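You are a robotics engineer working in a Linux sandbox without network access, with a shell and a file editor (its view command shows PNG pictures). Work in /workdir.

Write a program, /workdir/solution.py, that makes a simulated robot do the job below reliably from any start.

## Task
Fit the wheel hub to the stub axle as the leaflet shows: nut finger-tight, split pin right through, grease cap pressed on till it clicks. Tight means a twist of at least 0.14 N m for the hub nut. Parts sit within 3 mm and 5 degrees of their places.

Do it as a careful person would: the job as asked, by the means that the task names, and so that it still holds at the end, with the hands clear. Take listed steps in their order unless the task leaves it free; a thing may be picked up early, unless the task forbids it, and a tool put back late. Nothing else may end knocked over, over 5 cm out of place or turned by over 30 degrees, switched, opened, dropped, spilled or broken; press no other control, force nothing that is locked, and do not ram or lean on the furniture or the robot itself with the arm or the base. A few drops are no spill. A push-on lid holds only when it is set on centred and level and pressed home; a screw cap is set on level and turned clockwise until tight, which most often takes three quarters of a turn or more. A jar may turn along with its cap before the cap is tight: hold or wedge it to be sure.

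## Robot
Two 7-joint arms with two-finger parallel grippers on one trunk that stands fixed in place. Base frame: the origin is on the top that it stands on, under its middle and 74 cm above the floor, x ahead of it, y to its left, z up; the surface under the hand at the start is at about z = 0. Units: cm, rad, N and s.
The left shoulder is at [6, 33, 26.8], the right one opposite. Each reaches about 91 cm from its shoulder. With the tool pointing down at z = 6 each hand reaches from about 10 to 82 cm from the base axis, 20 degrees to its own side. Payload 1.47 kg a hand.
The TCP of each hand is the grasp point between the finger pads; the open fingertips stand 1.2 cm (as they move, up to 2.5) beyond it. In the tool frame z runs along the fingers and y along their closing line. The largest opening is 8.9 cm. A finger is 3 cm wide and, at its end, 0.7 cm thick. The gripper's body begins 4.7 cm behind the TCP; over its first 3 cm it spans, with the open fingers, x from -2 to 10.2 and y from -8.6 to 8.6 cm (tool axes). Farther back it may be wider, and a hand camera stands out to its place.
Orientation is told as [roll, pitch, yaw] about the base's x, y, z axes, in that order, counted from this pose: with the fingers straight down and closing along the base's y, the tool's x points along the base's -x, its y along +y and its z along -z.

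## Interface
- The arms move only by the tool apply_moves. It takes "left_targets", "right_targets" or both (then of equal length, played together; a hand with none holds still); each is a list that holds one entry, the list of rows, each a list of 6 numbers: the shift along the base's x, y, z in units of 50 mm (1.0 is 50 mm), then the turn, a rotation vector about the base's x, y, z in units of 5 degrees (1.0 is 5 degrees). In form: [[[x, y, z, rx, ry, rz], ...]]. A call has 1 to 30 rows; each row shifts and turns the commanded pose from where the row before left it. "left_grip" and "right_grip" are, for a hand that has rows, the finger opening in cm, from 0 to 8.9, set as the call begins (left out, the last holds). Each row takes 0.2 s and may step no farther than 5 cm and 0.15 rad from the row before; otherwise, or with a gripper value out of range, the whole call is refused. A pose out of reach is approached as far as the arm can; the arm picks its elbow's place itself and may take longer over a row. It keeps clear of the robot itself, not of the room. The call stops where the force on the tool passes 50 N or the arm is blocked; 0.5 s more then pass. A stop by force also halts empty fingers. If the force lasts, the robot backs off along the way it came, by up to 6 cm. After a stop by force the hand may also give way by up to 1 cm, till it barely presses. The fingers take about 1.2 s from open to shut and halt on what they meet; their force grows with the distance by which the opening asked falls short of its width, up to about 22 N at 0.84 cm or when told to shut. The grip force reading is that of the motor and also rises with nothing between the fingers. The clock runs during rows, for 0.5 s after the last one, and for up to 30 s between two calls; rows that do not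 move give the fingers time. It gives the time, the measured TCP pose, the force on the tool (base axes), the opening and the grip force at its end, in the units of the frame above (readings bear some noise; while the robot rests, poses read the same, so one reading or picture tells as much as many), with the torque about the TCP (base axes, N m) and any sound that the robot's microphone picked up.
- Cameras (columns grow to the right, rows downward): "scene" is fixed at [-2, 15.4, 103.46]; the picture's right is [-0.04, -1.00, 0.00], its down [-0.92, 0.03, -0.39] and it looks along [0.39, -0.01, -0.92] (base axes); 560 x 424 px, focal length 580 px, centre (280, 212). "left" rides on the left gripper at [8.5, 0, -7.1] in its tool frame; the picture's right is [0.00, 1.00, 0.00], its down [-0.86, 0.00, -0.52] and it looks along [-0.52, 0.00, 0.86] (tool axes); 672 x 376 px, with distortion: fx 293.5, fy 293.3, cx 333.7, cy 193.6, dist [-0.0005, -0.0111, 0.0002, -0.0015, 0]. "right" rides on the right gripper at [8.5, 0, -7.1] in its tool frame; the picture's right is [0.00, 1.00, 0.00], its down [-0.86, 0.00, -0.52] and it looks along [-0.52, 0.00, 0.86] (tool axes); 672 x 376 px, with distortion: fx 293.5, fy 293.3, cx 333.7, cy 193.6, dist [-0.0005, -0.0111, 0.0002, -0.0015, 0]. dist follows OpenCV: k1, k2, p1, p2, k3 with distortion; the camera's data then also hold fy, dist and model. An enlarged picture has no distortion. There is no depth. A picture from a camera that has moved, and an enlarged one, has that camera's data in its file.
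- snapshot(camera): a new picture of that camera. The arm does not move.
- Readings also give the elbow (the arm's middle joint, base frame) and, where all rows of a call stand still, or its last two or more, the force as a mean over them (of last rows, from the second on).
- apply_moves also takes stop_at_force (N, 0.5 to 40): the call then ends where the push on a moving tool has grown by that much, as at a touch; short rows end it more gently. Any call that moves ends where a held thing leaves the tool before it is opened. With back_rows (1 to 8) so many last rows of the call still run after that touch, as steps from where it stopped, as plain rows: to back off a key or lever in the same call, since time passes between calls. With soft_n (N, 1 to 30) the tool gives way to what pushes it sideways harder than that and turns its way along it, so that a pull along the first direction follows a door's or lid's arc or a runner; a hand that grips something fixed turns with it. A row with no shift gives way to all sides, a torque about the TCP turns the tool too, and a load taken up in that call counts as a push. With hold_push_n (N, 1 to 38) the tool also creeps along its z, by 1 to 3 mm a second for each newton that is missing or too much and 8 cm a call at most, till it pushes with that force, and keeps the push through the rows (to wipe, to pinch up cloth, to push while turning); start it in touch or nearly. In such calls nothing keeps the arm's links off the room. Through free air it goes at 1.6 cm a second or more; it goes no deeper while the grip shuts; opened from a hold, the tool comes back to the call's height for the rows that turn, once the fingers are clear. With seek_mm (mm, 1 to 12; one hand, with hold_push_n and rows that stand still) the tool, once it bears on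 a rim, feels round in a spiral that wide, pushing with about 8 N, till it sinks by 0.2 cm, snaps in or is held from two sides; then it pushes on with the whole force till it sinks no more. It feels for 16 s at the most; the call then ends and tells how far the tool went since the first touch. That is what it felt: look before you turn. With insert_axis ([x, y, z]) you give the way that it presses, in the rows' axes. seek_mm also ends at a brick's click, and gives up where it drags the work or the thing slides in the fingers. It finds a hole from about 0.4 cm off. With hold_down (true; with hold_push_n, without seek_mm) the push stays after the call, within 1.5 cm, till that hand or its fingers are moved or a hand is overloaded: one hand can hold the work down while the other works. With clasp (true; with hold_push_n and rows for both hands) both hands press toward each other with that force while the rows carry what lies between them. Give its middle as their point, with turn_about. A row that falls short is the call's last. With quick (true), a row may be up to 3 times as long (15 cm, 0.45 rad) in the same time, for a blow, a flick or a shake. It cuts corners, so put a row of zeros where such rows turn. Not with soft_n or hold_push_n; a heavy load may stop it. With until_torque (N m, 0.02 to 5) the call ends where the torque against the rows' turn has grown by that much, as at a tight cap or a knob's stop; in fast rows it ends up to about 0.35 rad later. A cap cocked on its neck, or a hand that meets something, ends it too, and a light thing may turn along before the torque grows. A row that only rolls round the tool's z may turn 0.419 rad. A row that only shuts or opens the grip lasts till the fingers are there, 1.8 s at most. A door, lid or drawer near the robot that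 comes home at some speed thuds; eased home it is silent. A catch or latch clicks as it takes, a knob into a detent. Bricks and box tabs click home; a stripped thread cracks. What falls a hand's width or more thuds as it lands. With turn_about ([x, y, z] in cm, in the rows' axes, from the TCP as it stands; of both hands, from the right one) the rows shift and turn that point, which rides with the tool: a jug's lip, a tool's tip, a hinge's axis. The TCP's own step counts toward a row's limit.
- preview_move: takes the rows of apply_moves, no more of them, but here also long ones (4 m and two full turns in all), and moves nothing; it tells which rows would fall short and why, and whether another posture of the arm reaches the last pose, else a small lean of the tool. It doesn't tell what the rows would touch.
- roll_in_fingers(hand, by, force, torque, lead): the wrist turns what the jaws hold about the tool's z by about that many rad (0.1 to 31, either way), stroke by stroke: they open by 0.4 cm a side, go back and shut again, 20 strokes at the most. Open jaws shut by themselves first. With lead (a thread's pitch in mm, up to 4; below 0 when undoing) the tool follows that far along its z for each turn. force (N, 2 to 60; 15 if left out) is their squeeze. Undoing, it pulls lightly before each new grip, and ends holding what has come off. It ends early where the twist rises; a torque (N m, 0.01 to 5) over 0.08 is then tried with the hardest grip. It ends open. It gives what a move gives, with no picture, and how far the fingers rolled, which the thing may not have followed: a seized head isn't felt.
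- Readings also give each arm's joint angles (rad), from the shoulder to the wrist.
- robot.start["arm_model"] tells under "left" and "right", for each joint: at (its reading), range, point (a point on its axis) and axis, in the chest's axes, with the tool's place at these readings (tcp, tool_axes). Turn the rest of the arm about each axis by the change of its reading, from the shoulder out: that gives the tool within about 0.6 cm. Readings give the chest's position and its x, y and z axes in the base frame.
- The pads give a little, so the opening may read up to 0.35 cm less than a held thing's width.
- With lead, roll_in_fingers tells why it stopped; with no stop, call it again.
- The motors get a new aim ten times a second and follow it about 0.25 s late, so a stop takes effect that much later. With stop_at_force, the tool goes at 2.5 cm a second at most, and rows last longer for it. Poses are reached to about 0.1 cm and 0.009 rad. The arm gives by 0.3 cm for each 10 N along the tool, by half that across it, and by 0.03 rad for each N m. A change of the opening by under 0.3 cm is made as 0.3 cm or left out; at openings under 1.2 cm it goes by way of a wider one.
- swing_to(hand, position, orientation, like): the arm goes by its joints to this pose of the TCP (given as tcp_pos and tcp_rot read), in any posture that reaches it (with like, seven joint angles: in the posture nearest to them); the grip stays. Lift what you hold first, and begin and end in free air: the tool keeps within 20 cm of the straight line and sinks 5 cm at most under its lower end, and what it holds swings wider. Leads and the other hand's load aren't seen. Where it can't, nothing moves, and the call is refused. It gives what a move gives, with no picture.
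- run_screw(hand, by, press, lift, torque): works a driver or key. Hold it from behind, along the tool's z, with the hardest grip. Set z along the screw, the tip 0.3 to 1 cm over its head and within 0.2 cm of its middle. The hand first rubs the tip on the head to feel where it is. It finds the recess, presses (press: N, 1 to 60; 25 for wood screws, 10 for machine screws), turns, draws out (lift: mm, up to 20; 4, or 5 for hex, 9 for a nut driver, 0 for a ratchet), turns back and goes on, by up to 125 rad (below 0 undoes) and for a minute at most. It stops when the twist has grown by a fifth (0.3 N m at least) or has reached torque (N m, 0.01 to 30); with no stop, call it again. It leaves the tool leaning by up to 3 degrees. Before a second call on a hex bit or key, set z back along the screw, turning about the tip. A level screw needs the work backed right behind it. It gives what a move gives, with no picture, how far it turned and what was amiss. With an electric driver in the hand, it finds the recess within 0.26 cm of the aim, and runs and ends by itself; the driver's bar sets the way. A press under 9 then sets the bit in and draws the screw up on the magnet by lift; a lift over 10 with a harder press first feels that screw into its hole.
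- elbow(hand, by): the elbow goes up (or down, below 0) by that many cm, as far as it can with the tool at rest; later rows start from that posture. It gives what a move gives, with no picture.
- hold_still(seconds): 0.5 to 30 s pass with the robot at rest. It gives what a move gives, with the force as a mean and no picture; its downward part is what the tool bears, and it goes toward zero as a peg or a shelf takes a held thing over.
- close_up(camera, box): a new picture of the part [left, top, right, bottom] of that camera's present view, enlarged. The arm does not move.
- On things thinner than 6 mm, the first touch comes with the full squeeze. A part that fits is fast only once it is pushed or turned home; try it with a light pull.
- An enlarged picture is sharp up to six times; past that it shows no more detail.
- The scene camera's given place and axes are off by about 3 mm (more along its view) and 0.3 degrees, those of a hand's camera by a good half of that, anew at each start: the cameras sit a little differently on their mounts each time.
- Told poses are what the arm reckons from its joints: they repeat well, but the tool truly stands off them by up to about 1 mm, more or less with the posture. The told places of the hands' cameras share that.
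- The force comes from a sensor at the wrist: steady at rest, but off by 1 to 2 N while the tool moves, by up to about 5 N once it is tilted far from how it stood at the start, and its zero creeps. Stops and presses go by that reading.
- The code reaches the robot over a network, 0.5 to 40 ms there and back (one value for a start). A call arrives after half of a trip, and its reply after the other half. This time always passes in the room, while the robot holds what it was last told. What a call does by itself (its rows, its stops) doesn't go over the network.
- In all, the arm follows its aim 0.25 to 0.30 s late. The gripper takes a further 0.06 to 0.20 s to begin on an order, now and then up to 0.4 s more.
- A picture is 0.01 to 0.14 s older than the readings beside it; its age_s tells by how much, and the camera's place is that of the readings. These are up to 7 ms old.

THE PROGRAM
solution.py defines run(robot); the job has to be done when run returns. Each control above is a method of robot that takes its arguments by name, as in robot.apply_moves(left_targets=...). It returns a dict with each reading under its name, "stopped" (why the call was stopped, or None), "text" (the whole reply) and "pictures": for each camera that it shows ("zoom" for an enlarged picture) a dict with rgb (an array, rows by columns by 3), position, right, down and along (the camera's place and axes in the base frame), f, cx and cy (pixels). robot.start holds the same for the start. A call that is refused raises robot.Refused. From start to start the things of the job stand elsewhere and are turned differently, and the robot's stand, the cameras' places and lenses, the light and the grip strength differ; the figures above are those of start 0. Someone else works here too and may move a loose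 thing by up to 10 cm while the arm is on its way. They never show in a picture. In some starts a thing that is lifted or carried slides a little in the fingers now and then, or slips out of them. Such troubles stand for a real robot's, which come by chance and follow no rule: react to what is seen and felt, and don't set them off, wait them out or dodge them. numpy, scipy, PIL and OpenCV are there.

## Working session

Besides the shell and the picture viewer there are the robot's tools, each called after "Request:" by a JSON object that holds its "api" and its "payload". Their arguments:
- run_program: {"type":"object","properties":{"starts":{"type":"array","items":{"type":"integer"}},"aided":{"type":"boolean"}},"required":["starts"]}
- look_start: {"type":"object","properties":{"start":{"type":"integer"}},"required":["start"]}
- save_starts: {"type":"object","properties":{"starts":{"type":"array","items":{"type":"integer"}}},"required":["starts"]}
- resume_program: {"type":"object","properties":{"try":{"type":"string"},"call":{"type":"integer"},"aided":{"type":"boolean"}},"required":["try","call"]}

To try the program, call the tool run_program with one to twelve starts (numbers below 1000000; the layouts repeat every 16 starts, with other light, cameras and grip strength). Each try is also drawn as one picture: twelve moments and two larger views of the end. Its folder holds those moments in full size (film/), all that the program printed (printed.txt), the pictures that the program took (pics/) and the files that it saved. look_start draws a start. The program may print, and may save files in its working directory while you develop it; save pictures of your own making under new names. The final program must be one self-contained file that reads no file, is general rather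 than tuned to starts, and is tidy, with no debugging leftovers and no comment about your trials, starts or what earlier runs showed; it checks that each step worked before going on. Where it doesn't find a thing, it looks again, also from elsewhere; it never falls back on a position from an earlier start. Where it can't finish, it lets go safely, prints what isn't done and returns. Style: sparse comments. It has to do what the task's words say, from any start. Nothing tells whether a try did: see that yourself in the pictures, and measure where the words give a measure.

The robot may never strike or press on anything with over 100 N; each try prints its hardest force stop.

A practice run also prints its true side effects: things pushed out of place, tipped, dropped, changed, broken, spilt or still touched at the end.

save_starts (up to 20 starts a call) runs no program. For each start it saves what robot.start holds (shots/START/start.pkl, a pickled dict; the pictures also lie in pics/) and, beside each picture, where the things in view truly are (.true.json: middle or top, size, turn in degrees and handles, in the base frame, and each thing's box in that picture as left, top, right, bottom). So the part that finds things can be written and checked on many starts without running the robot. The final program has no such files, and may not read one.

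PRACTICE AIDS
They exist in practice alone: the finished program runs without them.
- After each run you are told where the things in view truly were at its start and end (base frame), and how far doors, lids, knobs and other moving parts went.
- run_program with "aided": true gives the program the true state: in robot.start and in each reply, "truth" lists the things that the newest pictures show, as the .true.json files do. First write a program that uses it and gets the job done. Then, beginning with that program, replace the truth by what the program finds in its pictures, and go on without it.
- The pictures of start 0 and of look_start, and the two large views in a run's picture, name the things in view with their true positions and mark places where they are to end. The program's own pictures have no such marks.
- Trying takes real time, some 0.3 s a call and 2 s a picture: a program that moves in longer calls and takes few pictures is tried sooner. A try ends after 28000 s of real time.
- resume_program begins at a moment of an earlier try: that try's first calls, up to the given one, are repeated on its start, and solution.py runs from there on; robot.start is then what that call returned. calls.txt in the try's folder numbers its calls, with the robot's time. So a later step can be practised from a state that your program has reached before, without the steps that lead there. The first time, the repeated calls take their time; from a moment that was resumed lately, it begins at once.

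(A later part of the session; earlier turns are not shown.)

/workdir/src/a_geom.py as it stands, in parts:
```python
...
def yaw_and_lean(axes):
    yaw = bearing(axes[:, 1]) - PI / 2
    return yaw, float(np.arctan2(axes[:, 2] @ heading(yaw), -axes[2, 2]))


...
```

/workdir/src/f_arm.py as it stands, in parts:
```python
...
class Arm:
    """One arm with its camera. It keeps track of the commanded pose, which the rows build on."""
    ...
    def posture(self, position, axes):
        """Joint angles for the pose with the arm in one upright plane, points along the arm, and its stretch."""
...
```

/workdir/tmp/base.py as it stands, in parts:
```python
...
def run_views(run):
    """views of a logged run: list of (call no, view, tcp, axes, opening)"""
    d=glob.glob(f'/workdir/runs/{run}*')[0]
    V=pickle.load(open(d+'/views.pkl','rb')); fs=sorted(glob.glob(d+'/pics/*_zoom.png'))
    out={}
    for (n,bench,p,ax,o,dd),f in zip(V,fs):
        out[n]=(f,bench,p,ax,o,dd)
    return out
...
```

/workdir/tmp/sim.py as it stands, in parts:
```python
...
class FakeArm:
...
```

```bash
cd /workdir && for s in 33 35 36 37 39 40 44 45 46 47; do echo "--- $s"; dev/lg 037_start$s 0 3000 200 | awk '/state large/{p=1} /state bearing spacer/{p=0} p' | grep -E "plan_grasp|lower|on_axle|TROUBLE|retake" | head -12; done
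```

```text
--- 33
 116.9 plan_grasp -> <right WALL turn 290 lean -0.65 shift -1> 
 199.2 TROUBLE in lower : the large bearing does not go down the axle p[32.08 -18.16 18.11] F[-0.5 0.5 -0.8] Mz-0.05 o0.71 g27.8
 226.0 plan_grasp -> <right WALL turn 110 lean -0.65 shift 1> 
 253.9 lower foot [-0.02 -0.04 12.16] p[32.89 -20.38 16.11] F[-0.1 0.1 -0.7] Mz0.01 o0.78 g27.8
 261.0 on_axle -> <large bearing [33.31 -18.96 7.13] 0.3 q0.50> False #222 A0.14[33.24 -19.07 5.09]t0 B0.50[33.31 -18.96 7.13]t13 TRUE [33.1,-18.9,8.5] z[7.1,10.0] yaw -152.0 tilt 16
 261.0 TROUBLE in slide_on : the large bearing does not sit in its place p[33.32 -19.08 19.12] F[-0.2 0. 0.3] Mz0.01 o5.95 g0.1
 262.9 on_axle -> <large bearing [33.31 -18.98 7.14] 0.3 q0.53> False #224 A0.13[33.24 -19.07 5.09]t0 B0.53[33.31 -18.98 7.14]t13 TRUE [33.1,-18.9,8.5] z[7.1,10.0] yaw -152.0 tilt 16
 271.7 retake -> <hold [0.02 -0. 1.85] pitch -0.1 yaw -0.1> p[33.32 -19.01 8.99] F[-0.6 0.2 0.6] Mz-0.02 o4.68 g27.3
 274.6 TROUBLE in check_hold : the large bearing is not in the hand as it should be p[33.34 -19.06 15.7] F[-0.3 -0.2 -0.7] Mz0.0 o4.68 g27.6
 280.5 on_axle -> <large bearing [33.38 -19.01 5.09] -0.0 q0.66> True #238 A0.66[33.38 -19.01 5.09]t0 B0.69[33.35 -19.05 5.23]t3 TRUE [33.3,-19.1,5.8] z[5.0,6.5] yaw -155.0 tilt 0
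--- 35
 107.5 plan_grasp -> <left WALL turn 140 lean -0.65 shift -1> 
 133.5 lower foot [0.02 0.07 12.2] p[23.74 23.74 16.02] F[-0.2 0. -1.3] Mz-0.06 o0.79 g27.9
 139.7 on_axle -> <large bearing [25.01 22.99 7.77] -1.4 q0.82> False #101 A0.06[24.84 23.13 4.97]t0 B0.82[25.01 22.99 7.77]t15 TRUE [24.9,22.9,8.5] z[6.9,10.1] yaw 68.0 tilt 16
 139.7 TROUBLE in slide_on : the large bearing does not sit in its place p[24.97 23.04 19.02] F[0. -0.4 -0.3] Mz0.0 o6.01 g0.0
 141.5 on_axle -> <large bearing [25.01 22.99 7.77] -1.3 q0.85> False #103 A0.08[24.84 23.12 4.97]t0 B0.85[25.01 22.99 7.77]t15 TRUE [24.9,22.9,8.5] z[6.9,10.1] yaw 68.0 tilt 16
 151.0 retake -> <hold [-0.04 0. 1.81] pitch 0.0 yaw 0.0> p[25.05 23.01 9.58] F[0.1 0.6 -0.3] Mz0.0 o4.75 g26.9
 154.4 TROUBLE in check_hold : the large bearing is not in the hand as it should be p[25.04 23. 15.59] F[0. 0. -1.] Mz0.01 o4.75 g27.2
 160.2 on_axle -> <large bearing [25.05 23. 7.83] -0.3 q0.79> False #119 A0.14[25.17 23.08 4.98]t0 B0.79[25.05 23. 7.83]t16 TRUE [24.8,22.9,8.5] z[6.8,10.2] yaw 72.0 tilt 16
 168.0 retake -> <hold [-0.05 -0. 1.78] pitch -0.1 yaw 0.2> p[25.1 22.98 9.61] F[0.3 -0.2 -0.2] Mz0.0 o4.82 g27.2
 181.1 TROUBLE in check_hold : the large bearing is not in the hand as it should be p[28.41 23.05 13.92] F[0.1 -0.1 -1.4] Mz0.01 o4.75 g24.5
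 189.2 plan_grasp -> <left WALL turn 230 lean -0.65 shift 1> 
 215.8 lower foot [0.03 -0.06 12.29] p[23.61 23.41 16.14] F[0.1 -0.3 -1.1] Mz0.06 o0.79 g27.6
--- 36
 110.0 plan_grasp -> <right WALL turn 320 lean -0.65 shift 1> 
 139.6 lower foot [-0.02 0. 12.28] p[36.29 -16.87 16.08] F[-0.1 -0.3 -1.1] Mz0.04 o0.76 g27.3
 146.7 on_axle -> <large bearing [36.77 -15.53 7.84] 0.2 q0.81> False #105 A0.07[36.89 -15.68 4.98]t0 B0.81[36.77 -15.53 7.84]t15 TRUE [36.6,-15.6,8.5] z[6.9,10.2] yaw 80.0 tilt 16
 146.7 TROUBLE in slide_on : the large bearing does not sit in its place p[36.74 -15.51 18.99] F[0.1 0. -0.2] Mz-0.01 o6.04 g0.0
 148.6 on_axle -> <large bearing [36.77 -15.54 7.84] 0.2 q0.75> False #107 A0.06[36.88 -15.69 5.]t0 B0.75[36.77 -15.54 7.84]t15 TRUE [36.6,-15.6,8.5] z[6.9,10.2] yaw 80.0 tilt 16
 158.6 retake -> <hold [0.01 -0. 1.87] pitch 0.3 yaw 0.1> p[36.77 -15.56 9.71] F[0.1 -0.3 0.2] Mz0.0 o4.8 g27.7
 173.5 TROUBLE in check_hold : the large bearing is not in the hand as it should be p[37.35 -14.96 16.11] F[0.1 -0.2 -0.8] Mz-0.01 o4.72 g25.3
 179.8 on_axle -> <large bearing [36.82 -15.59 7.57] -0.0 q0.65> False #131 A0.11[36.69 -15.42 5.01]t0 B0.65[36.82 -15.59 7.57]t14 TRUE [36.8,-15.8,8.5] z[6.9,10.2] yaw 84.0 tilt 16
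 188.0 retake -> <hold [-0.04 0. 1.82] pitch -0.2 yaw -0.0> p[36.83 -15.54 9.39] F[-2.3 1.1 1.1] Mz0.02 o4.72 g27.4
 192.0 TROUBLE in check_hold : the large bearing is not in the hand as it should be p[36.8 -15.5 15.56] F[0.1 -0.2 -1.1] Mz0.0 o4.72 g27.6
 198.8 on_axle -> <large bearing [36.71 -15.54 5.02] -0.0 q0.67> True #146 A0.67[36.71 -15.54 5.02]t0 B0.68[36.71 -15.57 5.1]t2 TRUE [36.7,-15.6,5.8] z[5.0,6.5] yaw 91.0 tilt 0
--- 37
 126.7 plan_grasp -> <left WALL turn 140 lean -0.65 shift 1> 
 200.1 TROUBLE in check_hold : the large bearing is not in the hand as it should be p[32.65 19.15 17.84] F[0. 0. -0.9] Mz0.0 o0.77 g25.4
 223.4 plan_grasp -> <left WALL turn 260 lean -0.65 shift 1> 
 252.3 lower foot [-0.08 0.02 12.06] p[32.56 19.08 16.09] F[0.1 0. -0.7] Mz0.02 o0.77 g24.9
 258.7 on_axle -> <large bearing [34.07 19.83 7.35] -0.3 q0.54> False #215 A0.13[34.06 19.94 5.02]t0 B0.54[34.07 19.83 7.35]t9 TRUE [34.1,19.8,8.5] z[7.0,10.1] yaw 28.0 tilt 15
 258.7 TROUBLE in slide_on : the large bearing does not sit in its place p[33.98 19.77 19.02] F[-0.1 -0.1 0.2] Mz0.01 o5.95 g0.1
 260.6 on_axle -> <large bearing [33.99 19.86 7.59] 0.5 q0.68> False #217 A0.12[33.95 19.79 5.01]t0 B0.68[33.99 19.86 7.59]t12 TRUE [34.1,19.8,8.5] z[7.0,10.1] yaw 28.0 tilt 15
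 268.8 retake -> <hold [-0. -0. 1.78] pitch -0.1 yaw 0.2> p[33.94 19.8 9.37] F[-2.5 -1.3 0.6] Mz0.01 o4.77 g24.6
 272.6 TROUBLE in check_hold : the large bearing is not in the hand as it should be p[33.96 19.76 15.6] F[-0.4 -0.3 -0.9] Mz0.01 o4.77 g23.9
 279.4 on_axle -> <large bearing [34. 19.8 7.82] 0.0 q0.79> False #232 A0.14[33.89 19.77 5.]t0 B0.79[34. 19.8 7.82]t15 TRUE [33.9,19.7,8.5] z[6.9,10.1] yaw 27.0 tilt 14
 289.0 retake -> <hold [-0.06 -0. 1.83] pitch -0.1 yaw 0.1> p[34.02 19.73 9.65] F[0. -0.4 0.5] Mz0.02 o4.72 g24.2
 292.0 TROUBLE in check_hold : the large bearing is not in the hand as it should be p[34.04 19.69 15.6] F[-0.1 -0.2 -0.6] Mz0.0 o4.72 g23.5
--- 39
 109.4 plan_grasp -> <right WALL turn 160 lean 0.65 shift -1> 
 133.9 lower foot [-0.03 -0.01 12.73] p[36.98 -13.98 16.63] F[0.9 -0.2 -0.9] Mz-0.01 o0.81 g28.0
 140.4 on_axle -> <large bearing [36.82 -15.53 7.15] 0.7 q0.48> False #102 A0.13[36.78 -15.54 4.96]t0 B0.48[36.82 -15.53 7.15]t11 TRUE [37.0,-15.6,8.5] z[7.0,10.1] yaw -78.0 tilt 16
 140.4 TROUBLE in slide_on : the large bearing does not sit in its place p[36.75 -15.58 18.88] F[0.3 -0.6 0.3] Mz0.01 o6.0 g0.0
 142.3 on_axle -> <large bearing [36.83 -15.54 7.15] 0.7 q0.49> False #104 A0.11[36.77 -15.57 4.97]t0 B0.49[36.83 -15.54 7.15]t11 TRUE [37.0,-15.6,8.5] z[7.0,10.1] yaw -78.0 tilt 16
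 150.7 retake -> <hold [0.01 0. 1.78] pitch 0.1 yaw -0.2> p[36.78 -15.5 8.93] F[-0.3 2.4 0.2] Mz0.01 o4.77 g27.3
 233.6 TROUBLE in lower : the large bearing does not go down the axle p[36.28 -15.91 14.4] F[0.6 -0.5 -1.2] Mz0.07 o4.71 g25.9
 240.5 on_axle -> <large bearing [36.75 -15.52 5.] -0.0 q0.63> True #174 A0.63[36.75 -15.52 5.]t0 B0.65[36.75 -15.55 5.09]t2 TRUE [36.7,-15.6,5.8] z[5.0,6.5] yaw -79.0 tilt 0
--- 40
 104.9 plan_grasp -> <right WALL turn 160 lean -0.65 shift 1> 
 130.4 lower foot [0.04 -0.03 12.14] p[36.41 -17. 16.07] F[0.8 0.1 -0.5] Mz-0.03 o0.8 g27.9
 138.8 on_axle -> <large bearing [36.78 -15.52 5.03] -0.0 q0.63> True #101 A0.63[36.78 -15.52 5.03]t0 B0.62[36.77 -15.53 5.12]t1 TRUE [36.8,-15.6,5.8] z[5.0,6.5] yaw -160.0 tilt 0
--- 44
 102.2 plan_grasp -> <right WALL turn 190 lean -0.65 shift 1> 
 128.3 lower foot [0.05 0.03 11.93] p[34.24 -28.16 16.05] F[0.1 0.4 -0.9] Mz-0.04 o0.68 g22.6
 134.0 on_axle -> <large bearing [35.05 -26.99 7.78] -0.3 q0.89> False #98 A0.10[35.08 -27.14 4.96]t0 B0.89[35.05 -26.99 7.78]t14 TRUE [34.8,-27.0,8.5] z[6.9,10.1] yaw -61.0 tilt 15
 134.0 TROUBLE in slide_on : the large bearing does not sit in its place p[35.04 -27. 19.03] F[0.3 0.2 -0.1] Mz0.01 o5.92 g0.0
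 135.9 on_axle -> <large bearing [35.06 -26.99 7.8] -0.3 q0.88> False #100 A0.08[35.05 -27.13 4.97]t0 B0.88[35.06 -26.99 7.8]t14 TRUE [34.8,-27.0,8.5] z[6.9,10.1] yaw -61.0 tilt 15
 143.9 retake -> <hold [0. 0. 1.84] pitch 0.0 yaw -0.2> p[35.06 -26.96 9.64] F[0.1 0.3 0.1] Mz0.0 o4.88 g22.6
 157.8 lower foot [0.05 -0.05 7.09] p[35.37 -27.03 8.92] F[1.7 -0.3 -3.7] Mz0.0 o4.84 g21.8
 161.4 on_axle -> <large bearing [35.06 -26.94 5.] -0.0 q0.65> True #118 A0.65[35.06 -26.94 5.]t0 B0.64[35.01 -26.98 5.14]t3 TRUE [35.0,-27.0,5.8] z[5.0,6.5] yaw -58.0 tilt 0
--- 45
 100.2 plan_grasp -> <right WALL turn 280 lean -0.65 shift -1> 
 124.0 lower foot [0. -0.08 12.24] p[28.15 -8.73 16.05] F[0.6 0.7 -0.9] Mz0.04 o0.81 g28.1
 130.3 on_axle -> <large bearing [29.64 -8.52 7.75] 0.0 q0.81> False #96 A0.08[29.77 -8.59 4.93]t0 B0.81[29.64 -8.52 7.75]t14 TRUE [29.5,-8.5,8.5] z[7.1,9.9] yaw 25.0 tilt 14
 130.3 TROUBLE in slide_on : the large bearing does not sit in its place p[29.64 -8.47 18.94] F[-0.1 -0.2 0.1] Mz0.0 o6.03 g0.2
 132.2 on_axle -> <large bearing [29.64 -8.52 7.75] 0.1 q0.77> False #98 A0.06[29.78 -8.6 4.93]t0 B0.77[29.64 -8.52 7.75]t14 TRUE [29.5,-8.5,8.5] z[7.1,9.9] yaw 25.0 tilt 14
 140.3 retake -> <hold [0.03 0. 1.94] pitch -0.3 yaw 0.2> p[29.62 -8.54 9.69] F[-0.1 -0.3 0.1] Mz0.0 o4.85 g27.5
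 152.2 TROUBLE in check_hold : the large bearing is not in the hand as it should be p[30.55 -7.62 16.33] F[-0.2 0.1 -1.1] Mz0.0 o4.74 g25.2
 158.4 on_axle False #120 A0.05[29.61 -8.57 4.93]t0 B0.22[29.62 -8.55 5.27]t17 TRUE [31.5,3.4,2.2] z[-1.2,5.6] yaw 139.0 tilt 103
 215.9 TROUBLE in approach : the large bearing was not found p[39.49 -29.81 33.] F[-0.1 0.2 0.1] Mz-0.01 o8.88 g0.1
--- 46
 134.4 plan_grasp -> <left WALL turn 140 lean -0.65 shift 1> 
 206.0 TROUBLE in lower : the large bearing does not go down the axle p[32.72 19.12 17.62] F[0.5 0.1 -1.2] Mz-0.08 o0.77 g27.5
 228.7 plan_grasp -> <left WALL turn 100 lean -0.65 shift 1> 
 299.0 TROUBLE in lower : the large bearing does not go down the axle p[32.78 19.02 17.58] F[0.3 -0.2 -1.1] Mz-0.05 o0.77 g27.6
 324.3 plan_grasp -> <left WALL turn 250 lean 0.65 shift 1> 
 335.9 TROUBLE in travel : the left arm was held up on its way p[69.81 40.56 14.58] F[0.6 -0.4 0.3] Mz-0.02 o1.84 g0.1
 337.6 plan_grasp -> <left WALL turn 290 lean 0.65 shift 1> 
 361.2 lower foot [0.01 0.02 12.83] p[33.82 18.42 16.79] F[0.3 -0.5 -0.7] Mz0.03 o0.77 g28.1
 367.2 on_axle -> <large bearing [33.92 19.74 8.29] -0.9 q0.56> False #285 A0.09[33.78 19.85 4.95]t0 B0.56[33.92 19.74 8.29]t15 TRUE [34.0,20.0,8.5] z[7.0,10.1] yaw 39.0 tilt 15
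 367.2 TROUBLE in slide_on : the large bearing does not sit in its place p[33.92 19.69 19.] F[0.8 -0.4 0.1] Mz0.01 o6.04 g0.1
 369.1 on_axle -> <large bearing [33.89 19.74 8.3] -0.9 q0.59> False #287 A0.10[33.78 19.84 4.96]t0 B0.59[33.89 19.74 8.3]t16 TRUE [34.0,20.0,8.5] z[7.0,10.1] yaw 39.0 tilt 15
 378.3 retake -> <hold [0.08 0. 1.94] pitch -0.2 yaw 0.2> p[33.89 19.85 10.24] F[1.3 2.4 0.7] Mz0.01 o4.76 g27.0
--- 47
 107.7 plan_grasp -> <right WALL turn 150 lean -0.65 shift -1> 
 134.5 lower foot [0.01 -0.01 12.34] p[31.79 -12.07 16.15] F[0.1 -0.2 -0.6] Mz0.02 o0.76 g27.8
 140.3 on_axle -> <large bearing [33.2 -11.98 5.01] -0.0 q0.61> True #100 A0.61[33.2 -11.98 5.01]t0 B0.58[33.23 -11.98 5.12]t1 TRUE [33.2,-12.0,5.8] z[5.0,6.5] yaw 126.0 tilt 0
```

```bash
cd /workdir && dev/lg 037_start33 116 200 230 | head -40; echo; dev/lg 037_start46 134 210 230 | head -24; echo; dev/lg 037_start37 126 201 230 | head -24
```

```text
 116.9 axle_in -> [33.35 -19.06 0.08] from [33.33 -19.05 0.08]
 116.9 on_axle -> <grease seal [33.39 -19.03 4.35] -0.0 q0.63> True #90 A0.63[33.39 -19.03 4.35]t0 B0.59[33.41 -19.03 4.54]t2 TRUE [33.2,-19.1,4.6] z[4.2,4.9] yaw 46.0 tilt 0
 116.9 fit ======== grease seal #90
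 116.9 state large bearing #90
 116.9 plan_grasp -> <right WALL turn 290 lean -0.65 shift -1> 
 122.9 approach -> <large bearing [25.48 5.7 0.11] 0.0 q0.81> <right WALL turn 290 lean -0.65 shift -1> #94 TRUE [25.4,5.6,0.8] z[0.0,1.5] yaw 139.0 tilt 0
 132.1 pick -> <hold [-1.72 1.8 3.18] pitch 37.3 yaw -0.2> p[26.6 0.95 9.42] F[-0.2 0.5 -0.9] Mz0.01 o0.71 g27.6
 139.6 measure_hold -> <hold [-2.15 1.87 3.16] pitch 37.2 yaw -0.2> #105 A0.39[33.08 -19.25 13.82]t2 B0.46[33.08 -19.28 13.64]t2 o0.71 g27.8 was [-1.72 1.8 3.18] TRUE [33.0,-19.4,14.2] z[13.2,15.2] yaw 65.0 tilt 5
 140.4 measure_hold -> <hold [-2.27 1.89 3.24] pitch 38.4 yaw -0.4> #107 A0.41[33.26 -18.93 13.92]t2 B0.44[33.27 -18.97 13.79]t2 o0.71 g27.9 was [-2.15 1.87 3.16] TRUE [33.2,-19.0,14.5] z[13.5,15.4] yaw 65.0 tilt 4
 147.0 measure_hold -> <hold [-2.28 1.86 3.21] pitch 39.6 yaw -0.5> #114 A0.40[33.21 -19. 13.87]t3 B0.40[33.29 -19.05 13.69]t1 o0.71 g28.3 was [-2.27 1.89 3.24] TRUE [33.2,-19.0,14.6] z[13.6,15.5] yaw 65.0 tilt 4
 147.8 measure_hold -> <hold [-2.35 1.92 3.3] pitch 39.5 yaw -0.6> #116 A0.45[33.22 -19. 13.89]t4 B0.45[33.28 -19.03 13.75]t2 o0.71 g28.0 was [-2.28 1.86 3.21] TRUE [33.2,-19.1,14.6] z[13.6,15.5] yaw 65.0 tilt 3
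 148.7 measure_hold -> <hold [-2.3 1.9 3.24] pitch 39.8 yaw -0.6> #118 A0.43[33.29 -19. 13.9]t2 B0.39[33.32 -19.05 13.68]t2 o0.71 g27.8 was [-2.35 1.92 3.3] TRUE [33.2,-19.0,14.6] z[13.7,15.5] yaw 65.0 tilt 3
 155.7 measure_hold -> <hold [-2.29 1.88 3.21] pitch 40.0 yaw -0.7> #125 A0.43[33.32 -19.02 13.92]t2 B0.42[33.34 -19.04 13.85]t2 o0.71 g27.9 was [-2.3 1.9 3.24] TRUE [33.2,-19.0,14.6] z[13.7,15.5] yaw 65.0 tilt 3
 156.5 measure_hold -> <hold [-2.38 1.93 3.31] pitch 40.2 yaw -0.7> #127 A0.42[33.28 -19. 13.92]t3 B0.42[33.32 -19.04 13.77]t2 o0.71 g28.3 was [-2.29 1.88 3.21] TRUE [33.2,-19.0,14.6] z[13.7,15.5] yaw 65.0 tilt 3
 157.3 measure_hold -> <hold [-2.31 1.91 3.27] pitch 39.5 yaw -0.6> #129 A0.43[33.3 -18.99 13.91]t2 B0.39[33.3 -19.09 13.63]t3 o0.71 g28.2 was [-2.38 1.93 3.31] TRUE [33.2,-19.0,14.7] z[13.7,15.6] yaw 65.0 tilt 3
 164.3 measure_hold -> <hold [-2.3 1.89 3.23] pitch 39.9 yaw -0.6> #136 A0.43[33.18 -18.99 13.92]t2 B0.42[33.24 -19.05 13.73]t2 o0.71 g27.6 was [-2.31 1.91 3.27] TRUE [33.1,-19.0,14.6] z[13.7,15.5] yaw 65.0 tilt 3
 165.1 measure_hold -> <hold [-2.41 1.96 3.33] pitch 40.4 yaw -0.8> #138 A0.41[33.16 -18.99 13.94]t3 B0.46[33.2 -19.04 13.76]t2 o0.71 g28.0 was [-2.3 1.89 3.23] TRUE [33.1,-19.0,14.6] z[13.7,15.5] yaw 65.0 tilt 3
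 166.0 measure_hold -> <hold [-2.34 1.93 3.27] pitch 40.1 yaw -0.7> #140 A0.41[33.19 -18.96 13.98]t1 B0.38[33.21 -19.03 13.7]t2 o0.71 g28.0 was [-2.41 1.96 3.33] TRUE [33.1,-19.0,14.8] z[13.9,15.7] yaw 65.0 tilt 4
 172.9 measure_hold -> <hold [-2.31 1.89 3.2] pitch 40.9 yaw -0.8> #147 A0.50[33.14 -19.05 13.95]t3 B0.38[33.19 -19.09 13.75]t1 o0.71 g27.7 was [-2.34 1.93 3.27] TRUE [33.1,-19.1,14.7] z[13.7,15.6] yaw 65.0 tilt 4
 172.9 #148 [32.07,-18.31,18.13] F [-0.4,0.5,-0.8] ["right OOR: row 1 (row 1: the arm would meet the robot's body; short by 0.1 cm and 0.052 rad)"]
 173.8 measure_hold -> <hold [-2.31 1.86 3.19] pitch 41.1 yaw -0.8> #149 A0.49[33.12 -19.04 13.97]t4 B0.42[33.2 -19.09 13.74]t2 o0.71 g27.7 was [-2.31 1.89 3.2] TRUE [33.1,-19.1,14.7] z[13.7,15.6] yaw 65.0 tilt 4
 173.8 #150 [32.07,-18.31,18.13] F [-0.4,0.6,-0.6] ["right OOR: row 1 (row 1: the arm would meet the robot's body; short by 0.2 cm and 0.07 rad)"]
 174.6 measure_hold -> <hold [-2.31 1.84 3.18] pitch 41.5 yaw -0.9> #151 A0.49[33.1 -19.03 13.98]t5 B0.40[33.14 -19.08 13.76]t4 o0.71 g27.9 was [-2.31 1.86 3.19] TRUE [33.1,-19.1,14.7] z[13.7,15.6] yaw 65.0 tilt 4
 174.6 #152 [32.07,-18.31,18.13] F [-0.4,0.6,-0.6] ["right OOR: row 1 (row 1: the arm would meet the robot's body; short by 0.3 cm and 0.087 rad)"]
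 180.8 measure_hold -> <hold [-2.3 1.83 3.19] pitch 41.1 yaw -0.8> #157 A0.45[33.1 -19.02 13.98]t5 B0.39[33.14 -19.1 13.72]t4 o0.71 g28.0 was [-2.31 1.84 3.18] TRUE [33.1,-19.1,14.7] z[13.7,15.6] yaw 65.0 tilt 4
 180.8 #158 [32.07,-18.31,18.13] F [-0.4,0.7,-0.7] ["right OOR: row 1 (row 1: the arm would meet the robot's body; short by 0.2 cm and 0.087 rad)"]
 181.7 measure_hold -> <hold [-2.3 1.83 3.19] pitch 41.0 yaw -0.7> #159 A0.44[33.1 -19.01 13.98]t5 B0.34[33.16 -19.08 13.72]t4 o0.71 g27.6 was [-2.3 1.83 3.19] TRUE [33.1,-19.1,14.7] z[13.7,15.6] yaw 65.0 tilt 4
 181.7 #160 [32.07,-18.31,18.13] F [-0.5,0.6,-0.6] ["right OOR: row 1 (row 1: the arm would meet the robot's body; short by 0.3 cm and 0.087 rad)"]
 182.5 measure_hold -> <hold [-2.3 1.83 3.19] pitch 40.8 yaw -0.7> #161 A0.49[33.11 -19.01 13.98]t5 B0.39[33.15 -19.07 13.75]t5 o0.71 g28.3 was [-2.3 1.83 3.19] TRUE [33.1,-19.1,14.7] z[13.7,15.6] yaw 65.0 tilt 4
 182.5 #162 [32.07,-18.31,18.13] F [-0.5,0.6,-0.6] ["right OOR: row 1 (row 1: the arm would meet the robot's body; short by 0.3 cm and 0.087 rad)"]
 188.8 measure_hold -> <hold [-2.29 1.83 3.19] pitch 40.8 yaw -0.7> #167 A0.45[33.12 -18.86 13.96]t5 B0.34[33.18 -18.92 13.7]t4 o0.71 g28.0 was [-2.3 1.83 3.19] TRUE [33.1,-18.9,14.6] z[13.7,15.6] yaw 65.0 tilt 4
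 188.8 #168 [32.08,-18.16,18.11] F [-0.6,0.6,-0.7] ["right OOR: row 1 (row 1: the arm would meet the robot's body; short by 0.1 cm and 0.087 rad)"]
 189.6 measure_hold -> <hold [-2.3 1.83 3.19] pitch 41.0 yaw -0.7> #169 A0.47[33.11 -18.87 13.96]t5 B0.38[33.18 -18.92 13.7]t4 o0.71 g28.1 was [-2.29 1.83 3.19] TRUE [33.1,-18.9,14.6] z[13.7,15.6] yaw 65.0 tilt 4
 189.6 #170 [32.08,-18.16,18.11] F [-0.5,0.5,-0.7] ["right OOR: row 1 (row 1: the arm would meet the robot's body; short by 0.2 cm and 0.087 rad)"]
 190.4 measure_hold -> <hold [-2.3 1.83 3.19] pitch 41.1 yaw -0.8> #171 A0.44[33.11 -18.87 13.96]t5 B0.36[33.17 -18.92 13.69]t4 o0.71 g27.8 was [-2.3 1.83 3.19] TRUE [33.1,-18.9,14.6] z[13.7,15.6] yaw 65.0 tilt 4
 190.4 #172 [32.08,-18.16,18.11] F [-0.5,0.3,-0.7] ["right OOR: row 1 (row 1: the arm would meet the robot's body; short by 0.3 cm and 0.087 rad)"]
 196.7 measure_hold -> <hold [-2.3 1.83 3.19] pitch 40.8 yaw -0.7> #177 A0.49[33.11 -18.86 13.96]t5 B0.36[33.17 -18.93 13.69]t4 o0.71 g28.1 was [-2.3 1.83 3.19] TRUE [33.1,-18.9,14.6] z[13.7,15.6] yaw 65.0 tilt 4
 196.7 #178 [32.08,-18.16,18.11] F [-0.5,0.4,-0.8] ["right OOR: row 1 (row 1: the arm would meet the robot's body; short by 0.1 cm and 0.087 rad)"]
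 197.5 measure_hold -> <hold [-2.3 1.83 3.19] pitch 40.9 yaw -0.7> #179 A0.45[33.11 -18.87 13.96]t5 B0.35[33.16 -18.93 13.69]t4 o0.71 g28.4 was [-2.3 1.83 3.19] TRUE [33.1,-18.9,14.6] z[13.7,15.6] yaw 65.0 tilt 4
 197.5 #180 [32.08,-18.16,18.11] F [-0.6,0.5,-0.7] ["right OOR: row 1 (row 1: the arm would meet the robot's body; short by 0.2 cm and 0.087 rad)"]

 134.4 axle_in -> [33.94 19.71 -0.04] from [33.92 19.7 -0.04]
 134.4 on_axle -> <grease seal [33.94 19.66 4.22] 0.0 q0.64> True #91 A0.64[33.94 19.66 4.22]t0 B0.66[33.94 19.65 4.28]t1 TRUE [33.9,19.8,4.6] z[4.2,4.9] yaw 137.0 tilt 0
 134.4 fit ======== grease seal #91
 134.4 state large bearing #91
 134.4 plan_grasp -> <left WALL turn 140 lean -0.65 shift 1> 
 140.0 approach -> <large bearing [67.89 36.03 0.06] -0.0 q0.88> <left WALL turn 140 lean -0.65 shift 1> #95 TRUE [67.8,35.9,0.8] z[0.0,1.5] yaw 151.0 tilt 0
 149.0 pick -> <hold [-1.69 -1.77 3.2] pitch 37.6 yaw 0.5> p[63.76 38.76 9.36] F[-0.1 -0.1 -1.3] Mz-0.03 o0.77 g28.3
 156.5 measure_hold -> <hold [-1.93 -1.91 3.07] pitch 38.5 yaw 0.7> #106 A0.55[33.82 19.94 13.77]t0 B0.56[33.8 19.96 13.74]t1 o0.77 g27.3 was [-1.69 -1.77 3.2] TRUE [33.8,20.0,14.5] z[13.8,15.3] yaw 153.0 tilt 0
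 163.1 measure_hold -> <hold [-1.96 -1.93 3.09] pitch 38.7 yaw 0.8> #113 A0.55[33.89 19.7 13.8]t0 B0.59[33.89 19.72 13.73]t0 o0.77 g28.2 was [-1.93 -1.91 3.07] TRUE [33.9,19.7,14.6] z[13.8,15.4] yaw 153.0 tilt 1
 169.7 measure_hold -> <hold [-2. -1.92 3.08] pitch 39.8 yaw 1.0> #120 A0.52[33.89 19.75 13.77]t1 B0.55[33.86 19.78 13.71]t1 o0.77 g27.6 was [-1.96 -1.93 3.09] TRUE [33.9,19.7,14.6] z[13.7,15.4] yaw 153.0 tilt 1
 176.2 measure_hold -> <hold [-2.04 -1.93 3.1] pitch 40.6 yaw 1.2> #127 A0.54[33.77 19.76 13.82]t1 B0.55[33.75 19.8 13.73]t2 o0.77 g27.7 was [-2. -1.92 3.08] TRUE [33.8,19.8,14.6] z[13.8,15.4] yaw 153.0 tilt 1
 177.1 measure_hold -> <hold [-1.96 -1.91 3.05] pitch 40.2 yaw 1.1> #129 A0.56[33.77 19.77 13.82]t2 B0.45[33.79 19.85 13.56]t2 o0.77 g27.7 was [-2.04 -1.93 3.1] TRUE [33.8,19.8,14.6] z[13.8,15.4] yaw 153.0 tilt 1
 183.6 measure_hold -> <hold [-2. -1.92 3.07] pitch 40.4 yaw 1.1> #136 A0.51[33.7 19.77 13.71]t2 B0.53[33.68 19.79 13.65]t2 o0.77 g28.1 was [-1.96 -1.91 3.05] TRUE [33.7,19.8,14.5] z[13.6,15.3] yaw 153.0 tilt 1
 184.4 measure_hold -> <hold [-1.94 -1.91 3.04] pitch 40.0 yaw 1.0> #138 A0.57[33.71 19.77 13.77]t2 B0.50[33.72 19.82 13.6]t2 o0.77 g27.8 was [-2. -1.92 3.07] TRUE [33.7,19.8,14.5] z[13.7,15.4] yaw 153.0 tilt 1
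 190.8 measure_hold -> <hold [-1.98 -1.92 3.07] pitch 39.8 yaw 1.0> #145 A0.53[33.76 19.61 13.7]t0 B0.54[33.74 19.63 13.65]t1 o0.77 g27.6 was [-1.94 -1.91 3.04] TRUE [33.8,19.6,14.5] z[13.6,15.3] yaw 153.0 tilt 2
 197.2 measure_hold -> <hold [-2.01 -1.92 3.08] pitch 40.5 yaw 1.1> #152 A0.52[33.91 19.62 13.78]t1 B0.54[33.89 19.64 13.71]t2 o0.77 g27.9 was [-1.98 -1.92 3.07] TRUE [33.9,19.6,14.5] z[13.7,15.4] yaw 153.0 tilt 2
 198.0 measure_hold -> <hold [-1.95 -1.91 3.06] pitch 39.9 yaw 1.0> #154 A0.56[33.9 19.62 13.75]t1 B0.53[33.92 19.67 13.59]t1 o0.77 g27.9 was [-2.01 -1.92 3.08] TRUE [33.9,19.6,14.5] z[13.7,15.3] yaw 153.0 tilt 2
 204.4 measure_hold -> <hold [-1.99 -1.92 3.08] pitch 39.8 yaw 1.0> #161 A0.54[33.96 19.81 13.79]t1 B0.55[33.95 19.83 13.74]t2 o0.77 g27.9 was [-1.95 -1.91 3.06] TRUE [34.0,19.8,14.6] z[13.8,15.4] yaw 153.0 tilt 1
 206.0 TROUBLE in lower : the large bearing does not go down the axle p[32.72 19.12 17.62] F[0.5 0.1 -1.2] Mz-0.08 o0.77 g27.5

 126.7 axle_in -> [33.98 19.8 0.] from [33.98 19.79 0.]
 126.7 on_axle -> <grease seal [34.02 19.81 4.27] 0.0 q0.65> True #93 A0.65[34.02 19.81 4.27]t0 B0.65[34.03 19.81 4.33]t1 TRUE [34.0,19.8,4.6] z[4.2,4.9] yaw -101.0 tilt 0
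 126.7 fit ======== grease seal #93
 126.7 state large bearing #93
 126.7 plan_grasp -> <left WALL turn 140 lean -0.65 shift 1> 
 131.1 approach -> <large bearing [44.45 38.72 0.03] -0.0 q0.71> <left WALL turn 140 lean -0.65 shift 1> #96 TRUE [44.4,38.7,0.8] z[0.0,1.5] yaw 136.0 tilt 0
 140.2 pick -> <hold [-1.68 -1.93 3.18] pitch 37.1 yaw -0.1> p[40.36 41.33 9.3] F[-0.2 -0.2 -0.7] Mz0.02 o0.77 g24.6
 146.7 measure_hold -> <hold [-1.94 -1.89 3.05] pitch 38.0 yaw 0.1> #107 A0.47[33.8 19.95 13.73]t1 B0.47[33.78 19.99 13.65]t2 o0.77 g25.3 was [-1.68 -1.93 3.18] TRUE [33.7,20.0,14.4] z[13.4,15.4] yaw 140.0 tilt 5
 153.2 measure_hold -> <hold [-2. -1.88 3.06] pitch 39.4 yaw 0.3> #114 A0.51[33.94 19.78 13.78]t2 B0.50[33.92 19.79 13.73]t2 o0.77 g25.1 was [-1.94 -1.89 3.05] TRUE [33.9,19.8,14.5] z[13.5,15.5] yaw 140.0 tilt 4
 160.0 measure_hold -> <hold [-2.07 -1.91 3.11] pitch 40.6 yaw 0.5> #121 A0.47[33.9 19.78 13.75]t4 B0.50[33.92 19.81 13.68]t3 o0.77 g24.7 was [-2. -1.88 3.06] TRUE [33.9,19.8,14.5] z[13.5,15.4] yaw 140.0 tilt 4
 160.0 #122 [32.73,19.0,17.62] F [0.1,0.3,-0.8] ["left OOR: row 1 (row 1: the arm would meet the robot's body; short by 0.2 cm and 0.052 rad)"]
 160.8 measure_hold -> <hold [-2.06 -1.88 3.07] pitch 41.5 yaw 0.6> #123 A0.48[33.9 19.81 13.72]t4 B0.42[33.98 19.86 13.5]t3 o0.77 g24.8 was [-2.07 -1.91 3.11] TRUE [33.9,19.8,14.5] z[13.5,15.4] yaw 140.0 tilt 4
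 160.8 #124 [32.73,19.0,17.62] F [-0.1,0.1,-0.9] ['left OOR: row 1 (row 1: joint 4 at its end (1 is at the shoulder); short by 0.2 cm and 0.07 rad)']
 161.7 measure_hold -> <hold [-2.06 -1.87 3.05] pitch 42.3 yaw 0.7> #125 A0.51[33.88 19.81 13.74]t5 B0.46[33.93 19.83 13.57]t4 o0.77 g24.8 was [-2.06 -1.88 3.07] TRUE [33.9,19.8,14.5] z[13.5,15.4] yaw 140.0 tilt 4
 161.7 #126 [32.73,19.0,17.62] F [0.3,0.2,-1.0] ["left OOR: row 1 (row 1: the arm would meet the robot's body; short by 0.2 cm and 0.087 rad)"]
 162.5 #127 [32.73,19.0,17.63] F [0.0,0.2,-1.2] ["left OOR: row 1 (row 1: the arm would meet the robot's body; short by 0.3 cm and 0.0 rad)"]
 167.7 measure_hold -> <hold [-2.07 -1.86 3.04] pitch 42.8 yaw 0.8> #131 A0.49[33.87 19.8 13.71]t6 B0.45[33.92 19.81 13.57]t4 o0.77 g24.8 was [-2.06 -1.87 3.05] TRUE [33.9,19.8,14.4] z[13.4,15.4] yaw 140.0 tilt 4
 167.7 #132 [32.73,18.99,17.59] F [0.2,0.1,-0.9] ["left OOR: row 1 (row 1: the arm would meet the robot's body; short by 0.3 cm and 0.105 rad)"]
 168.5 measure_hold -> <hold [-2.02 -1.91 3.08] pitch 41.0 yaw 0.6> #133 A0.47[33.94 19.79 13.71]t3 B0.35[33.94 19.81 13.55]t5 o0.77 g24.7 was [-2.07 -1.86 3.04] TRUE [33.9,19.8,14.4] z[13.4,15.4] yaw 140.0 tilt 4
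 168.5 #134 [32.73,18.99,17.59] F [0.3,0.0,-0.7] ["left OOR: row 1 (row 1: the arm would meet the robot's body; short by 0.2 cm and 0.052 rad)"]
 169.4 measure_hold -> <hold [-2.04 -1.88 3.06] pitch 41.2 yaw 0.6> #135 A0.47[33.91 19.79 13.71]t4 B0.40[33.95 19.83 13.58]t3 o0.77 g24.7 was [-2.02 -1.91 3.08] TRUE [33.9,19.8,14.4] z[13.4,15.4] yaw 140.0 tilt 4
 169.4 #136 [32.73,18.99,17.6] F [0.2,0.2,-0.9] ['left OOR: row 1 (row 1: joint 4 at its end (1 is at the shoulder); short by 0.2 cm and 0.07 rad)']
 175.4 measure_hold -> <hold [-2.06 -1.87 3.06] pitch 41.8 yaw 0.7> #141 A0.48[33.89 19.79 13.72]t4 B0.45[33.96 19.82 13.53]t2 o0.77 g25.1 was [-2.04 -1.88 3.06] TRUE [33.9,19.8,14.4] z[13.4,15.4] yaw 140.0 tilt 5
 175.4 #142 [32.73,18.99,17.59] F [0.1,0.1,-1.0] ["left OOR: row 1 (row 1: the arm would meet the robot's body; short by 0.2 cm and 0.07 rad)"]
```

```bash
cd /workdir && ls runs/037_start46/; sed -n 105,116p runs/037_start46/calls.txt | cut -c1-400; dev/lg 037_start33 600 3000 220 | grep -n -A28 "state centring" | head -60
```

```text
calls.txt
film
film.png
log.txt
pics
printed.txt
solution.py
state_bearingspacer.txt
state_centringring.txt
state_greasecap.txt
state_greaseseal.txt
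state_hubnut.txt
state_largebearing.txt
state_nutlock.txt
state_smallbearing.txt
state_splitpin.txt
state_thrustwasher.txt
state_wheelhub.txt
views.pkl
105 156.5 s apply_moves
106 156.5 s close_up
107 157.3 s apply_moves
108 158.1 s apply_moves
109 158.8 s apply_moves
110 160.6 s apply_moves
111 162.3 s apply_moves
112 163.1 s apply_moves
113 163.1 s close_up
114 163.9 s apply_moves
115 164.6 s apply_moves
116 165.4 s apply_moves
```

```bash
cd /workdir && cat tmp/sim.py tmp/plan.py; cat > tmp/t1.py <<'E'
exec(open('/workdir/tmp/sim.py').read())
for run,side,n in (('037_start46','left',106),('037_start37','left',107),('037_start33','right',105),('037_start34','right',98),('037_start35','left',None),('037_start36','right',None),('037_start40','right',None),('037_start44','right',None),('037_start45','right',None),('037_start47','right',None),('037_start39','right',None)):
    V=run_views(run)
    a=FakeArm(side) if 0 else None
    for k,(f,b,p,ax,o,dd) in V.items():
        if 0.6<o<0.9 and (n is None or k==n):
            A=Arm.__new__(Arm); A.base=np.array([6.0,33.0 if side=='left' else -33.0,0]); A.mirror=np.ones(7)
            j,l,s=A.posture(p,ax); j2,_,s2=A.posture(p-[0,0,1.6],ax)
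            print(run,k,p,'lean',round(yaw_and_lean(ax)[1],2),'joints',j,'stretch %.1f %.1f'%(s,s2)); break
E
python3 tmp/t1.py
```

```text
exec(open('/workdir/tmp/base.py').read())
for f in ['f_arm','g_bench','h_job','i_job']: exec(open('/workdir/src/'+f+'.py').read())
class FakeArm:
    def __init__(s,V,n,axle=None):
        s.v=get(V,n); _,_,s.position,s.axes,s.opening,_=V[n]; s.axle=axle
    def close_up(s,*a): return s.v
Q=[]
_r=refine
def refine(*a,**k):
    r=_r(*a,**k); Q.append((round(r[0],2),np.round(r[1],2).tolist(),round(float(np.degrees(np.arccos(min(1,r[2][2,2])))),1))); return r
def hold_of(kind,off,yaw=0): return Hold(Grasp(kind,None,0),np.array(off,float),TOOL_DOWN.T@turned(UP*np.radians(yaw)))
exec(open('/workdir/tmp/sim.py').read())
class R: start=pickle.load(open('/workdir/shots/0/start.pkl','rb'))
AX={0:(33.93,12.71,45),1:(33.34,-19.05,135),2:(34.98,-27.02,90),3:(25,23,90),5:(33.98,19.79,45),9:(35,-27,90),10:(29.71,-15.56,135),12:(35,-27,90)}
for k in(4,6,7,8,11): AX[k]=(36.75,-15.55,135)
for s in (29,30,31):
    S=pickle.load(open(f'/workdir/runs/024_start{s}/survey.pkl','rb')); AX[s-16]=(*S['axle'][:2],np.degrees(S['hole']))
def job_of(L):
    T=ALL[L]; j=Job(R); j.axle=np.array([*AX[L][:2],0.]); j.hole=np.radians(AX[L][2])
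    m=at_height(T['leaflet']['centre'],0); f=np.radians(T['leaflet']['yaw']-90); out=heading(j.hole+PI/2)
    j.room+=[leaflet_solid(m,f),Solid(out[None],np.array([m@out-12]))]
    j.stack=[upright(j.axle,[6.0]*4,1.2,yaw=j.hole),upright(j.axle,[4.6,5.0]*2,4.3,yaw=j.hole),column(j.axle,1.4,9.0),column(j.axle,0.9,AXLE_TOP)]
    r=T.get('ribbed parts rest') or dict(centre=(np.array(T['split pin']['centre'])+T['thrust washer']['centre'])/2,yaw=T['split pin']['yaw']); j.rest=[upright(at_height(r['centre'],0),[4.8,2.2]*2,RIB_TOP,yaw=np.radians(r['yaw']))]
    for k in ORDER:
        t=T[NAMES[k]]; y=np.radians(t['yaw']); j.loose[k]=Thing(k,at_height(t['centre'],t['foot_top_z'][0])-(k is PIN)*EYE_TO_MIDDLE*heading(y),y)
    for a in j.arms: a.readings=dict(a.readings); a.readings[a.side+'_tcp_pos']=a.home
    j.arm=min(j.arms,key=lambda a:flat(j.axle+10*out-a.base)); j.arm.axle=j.axle; j.arm.readings[j.arm.side+'_tcp_pos']=j.axle+19*UP
    return j
if __name__=='__main__':
  for L in range(16):
    j=job_of(L); o=f'L{L} {j.arm.side[0]} {np.round(AX[L])}'
    for k in ORDER:
        th=j.loose[k]; t0=time.time()
        try:
            g=j.plan_grasp(th,[]); p,ax=g.pose(th); gap=g.arm.clearance(p,ax,hand_points([g.opening,g.width]),j.obstacles(g.arm,th)[:-1]); q=g.arm.posture(p,ax)[0]
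            if k in(LARGE,PIN) or g.lean or g.arm is not j.arm or gap<0.5 or time.time()-t0>1.5: o+=f' | {SHORT[k]} {g.arm.side[0]}{"W" if g.by_wall else ""} l{g.lean} gap{gap:.1f} q6 {q[5]:.1f}'+(f' {time.time()-t0:.0f}s' if time.time()-t0>1.5 else '')
            if g.by_wall:
                h=Hold(g,ax.T@(th.foot-p),ax.T@turned(UP*g.yaw(th))); keep=j.arm; j.arm=g.arm
                o+=f' awk{min(j.awkwardness(*h.tool_pose(j.axle+13.8*UP,y)) for y in np.arange(0,6.2,PI/12)):.1f}'; j.arm=keep
        except Trouble as e: o+=f' | {SHORT[k]} NONE'
        del j.loose[k]; j.stack.append(solid_of(Thing(k,j.axle+k.seat*UP)))
    print(o)
037_start46 106 [32.58 19.24 17.58] lean -0.66 joints [-0.306 -0.987  0.     3.127 -0.77   0.587  1.004] stretch 14.3 13.8
037_start37 107 [32.62 19.19 17.56] lean -0.65 joints [-0.319 -0.986  0.     3.129 -0.749  0.572  0.967] stretch 14.3 13.7
037_start33 105 [ 32.02 -18.52  17.69] lean -0.66 joints [ 0.345 -1.015  0.     3.14   0.735  0.581 -0.935] stretch 14.0 13.4
037_start34 98 [ 34.37 -28.28  17.58] lean -0.65 joints [ 0.284 -1.181  0.     3.227 -0.55   0.555  0.621] stretch 11.4 10.7
037_start35 93 [23.57 23.6  17.56] lean -0.65 joints [-1.156 -0.763  0.     2.885  0.552  1.431 -2.087] stretch 21.5 20.7
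037_start36 93 [ 36.1  -16.9   17.64] lean -0.65 joints [ 0.688 -0.631  0.     2.906 -0.924  0.627  1.349] stretch 20.9 20.6
037_start40 92 [ 36.26 -16.97  17.65] lean -0.65 joints [ 0.669 -0.637  0.     2.914 -0.931  0.601  1.341] stretch 20.7 20.4
037_start44 89 [ 34.23 -28.21  17.66] lean -0.66 joints [ 0.457 -1.004  0.     3.104 -0.787  0.76   1.193] stretch 15.0 14.3
037_start45 87 [28.22 -8.73 17.64] lean -0.65 joints [ 0.637 -0.715  0.     2.963  0.896  0.615 -1.302] stretch 19.2 18.8
037_start47 92 [ 31.78 -12.25  17.6 ] lean -0.65 joints [ 0.397 -0.619  0.     2.881  0.903  0.766 -1.499] stretch 21.6 21.2
037_start39 93 [ 37.   -14.16  17.48] lean 0.66 joints [0.405 0.221 0.    1.946 0.205 1.613 0.043] stretch 46.6 46.1
```

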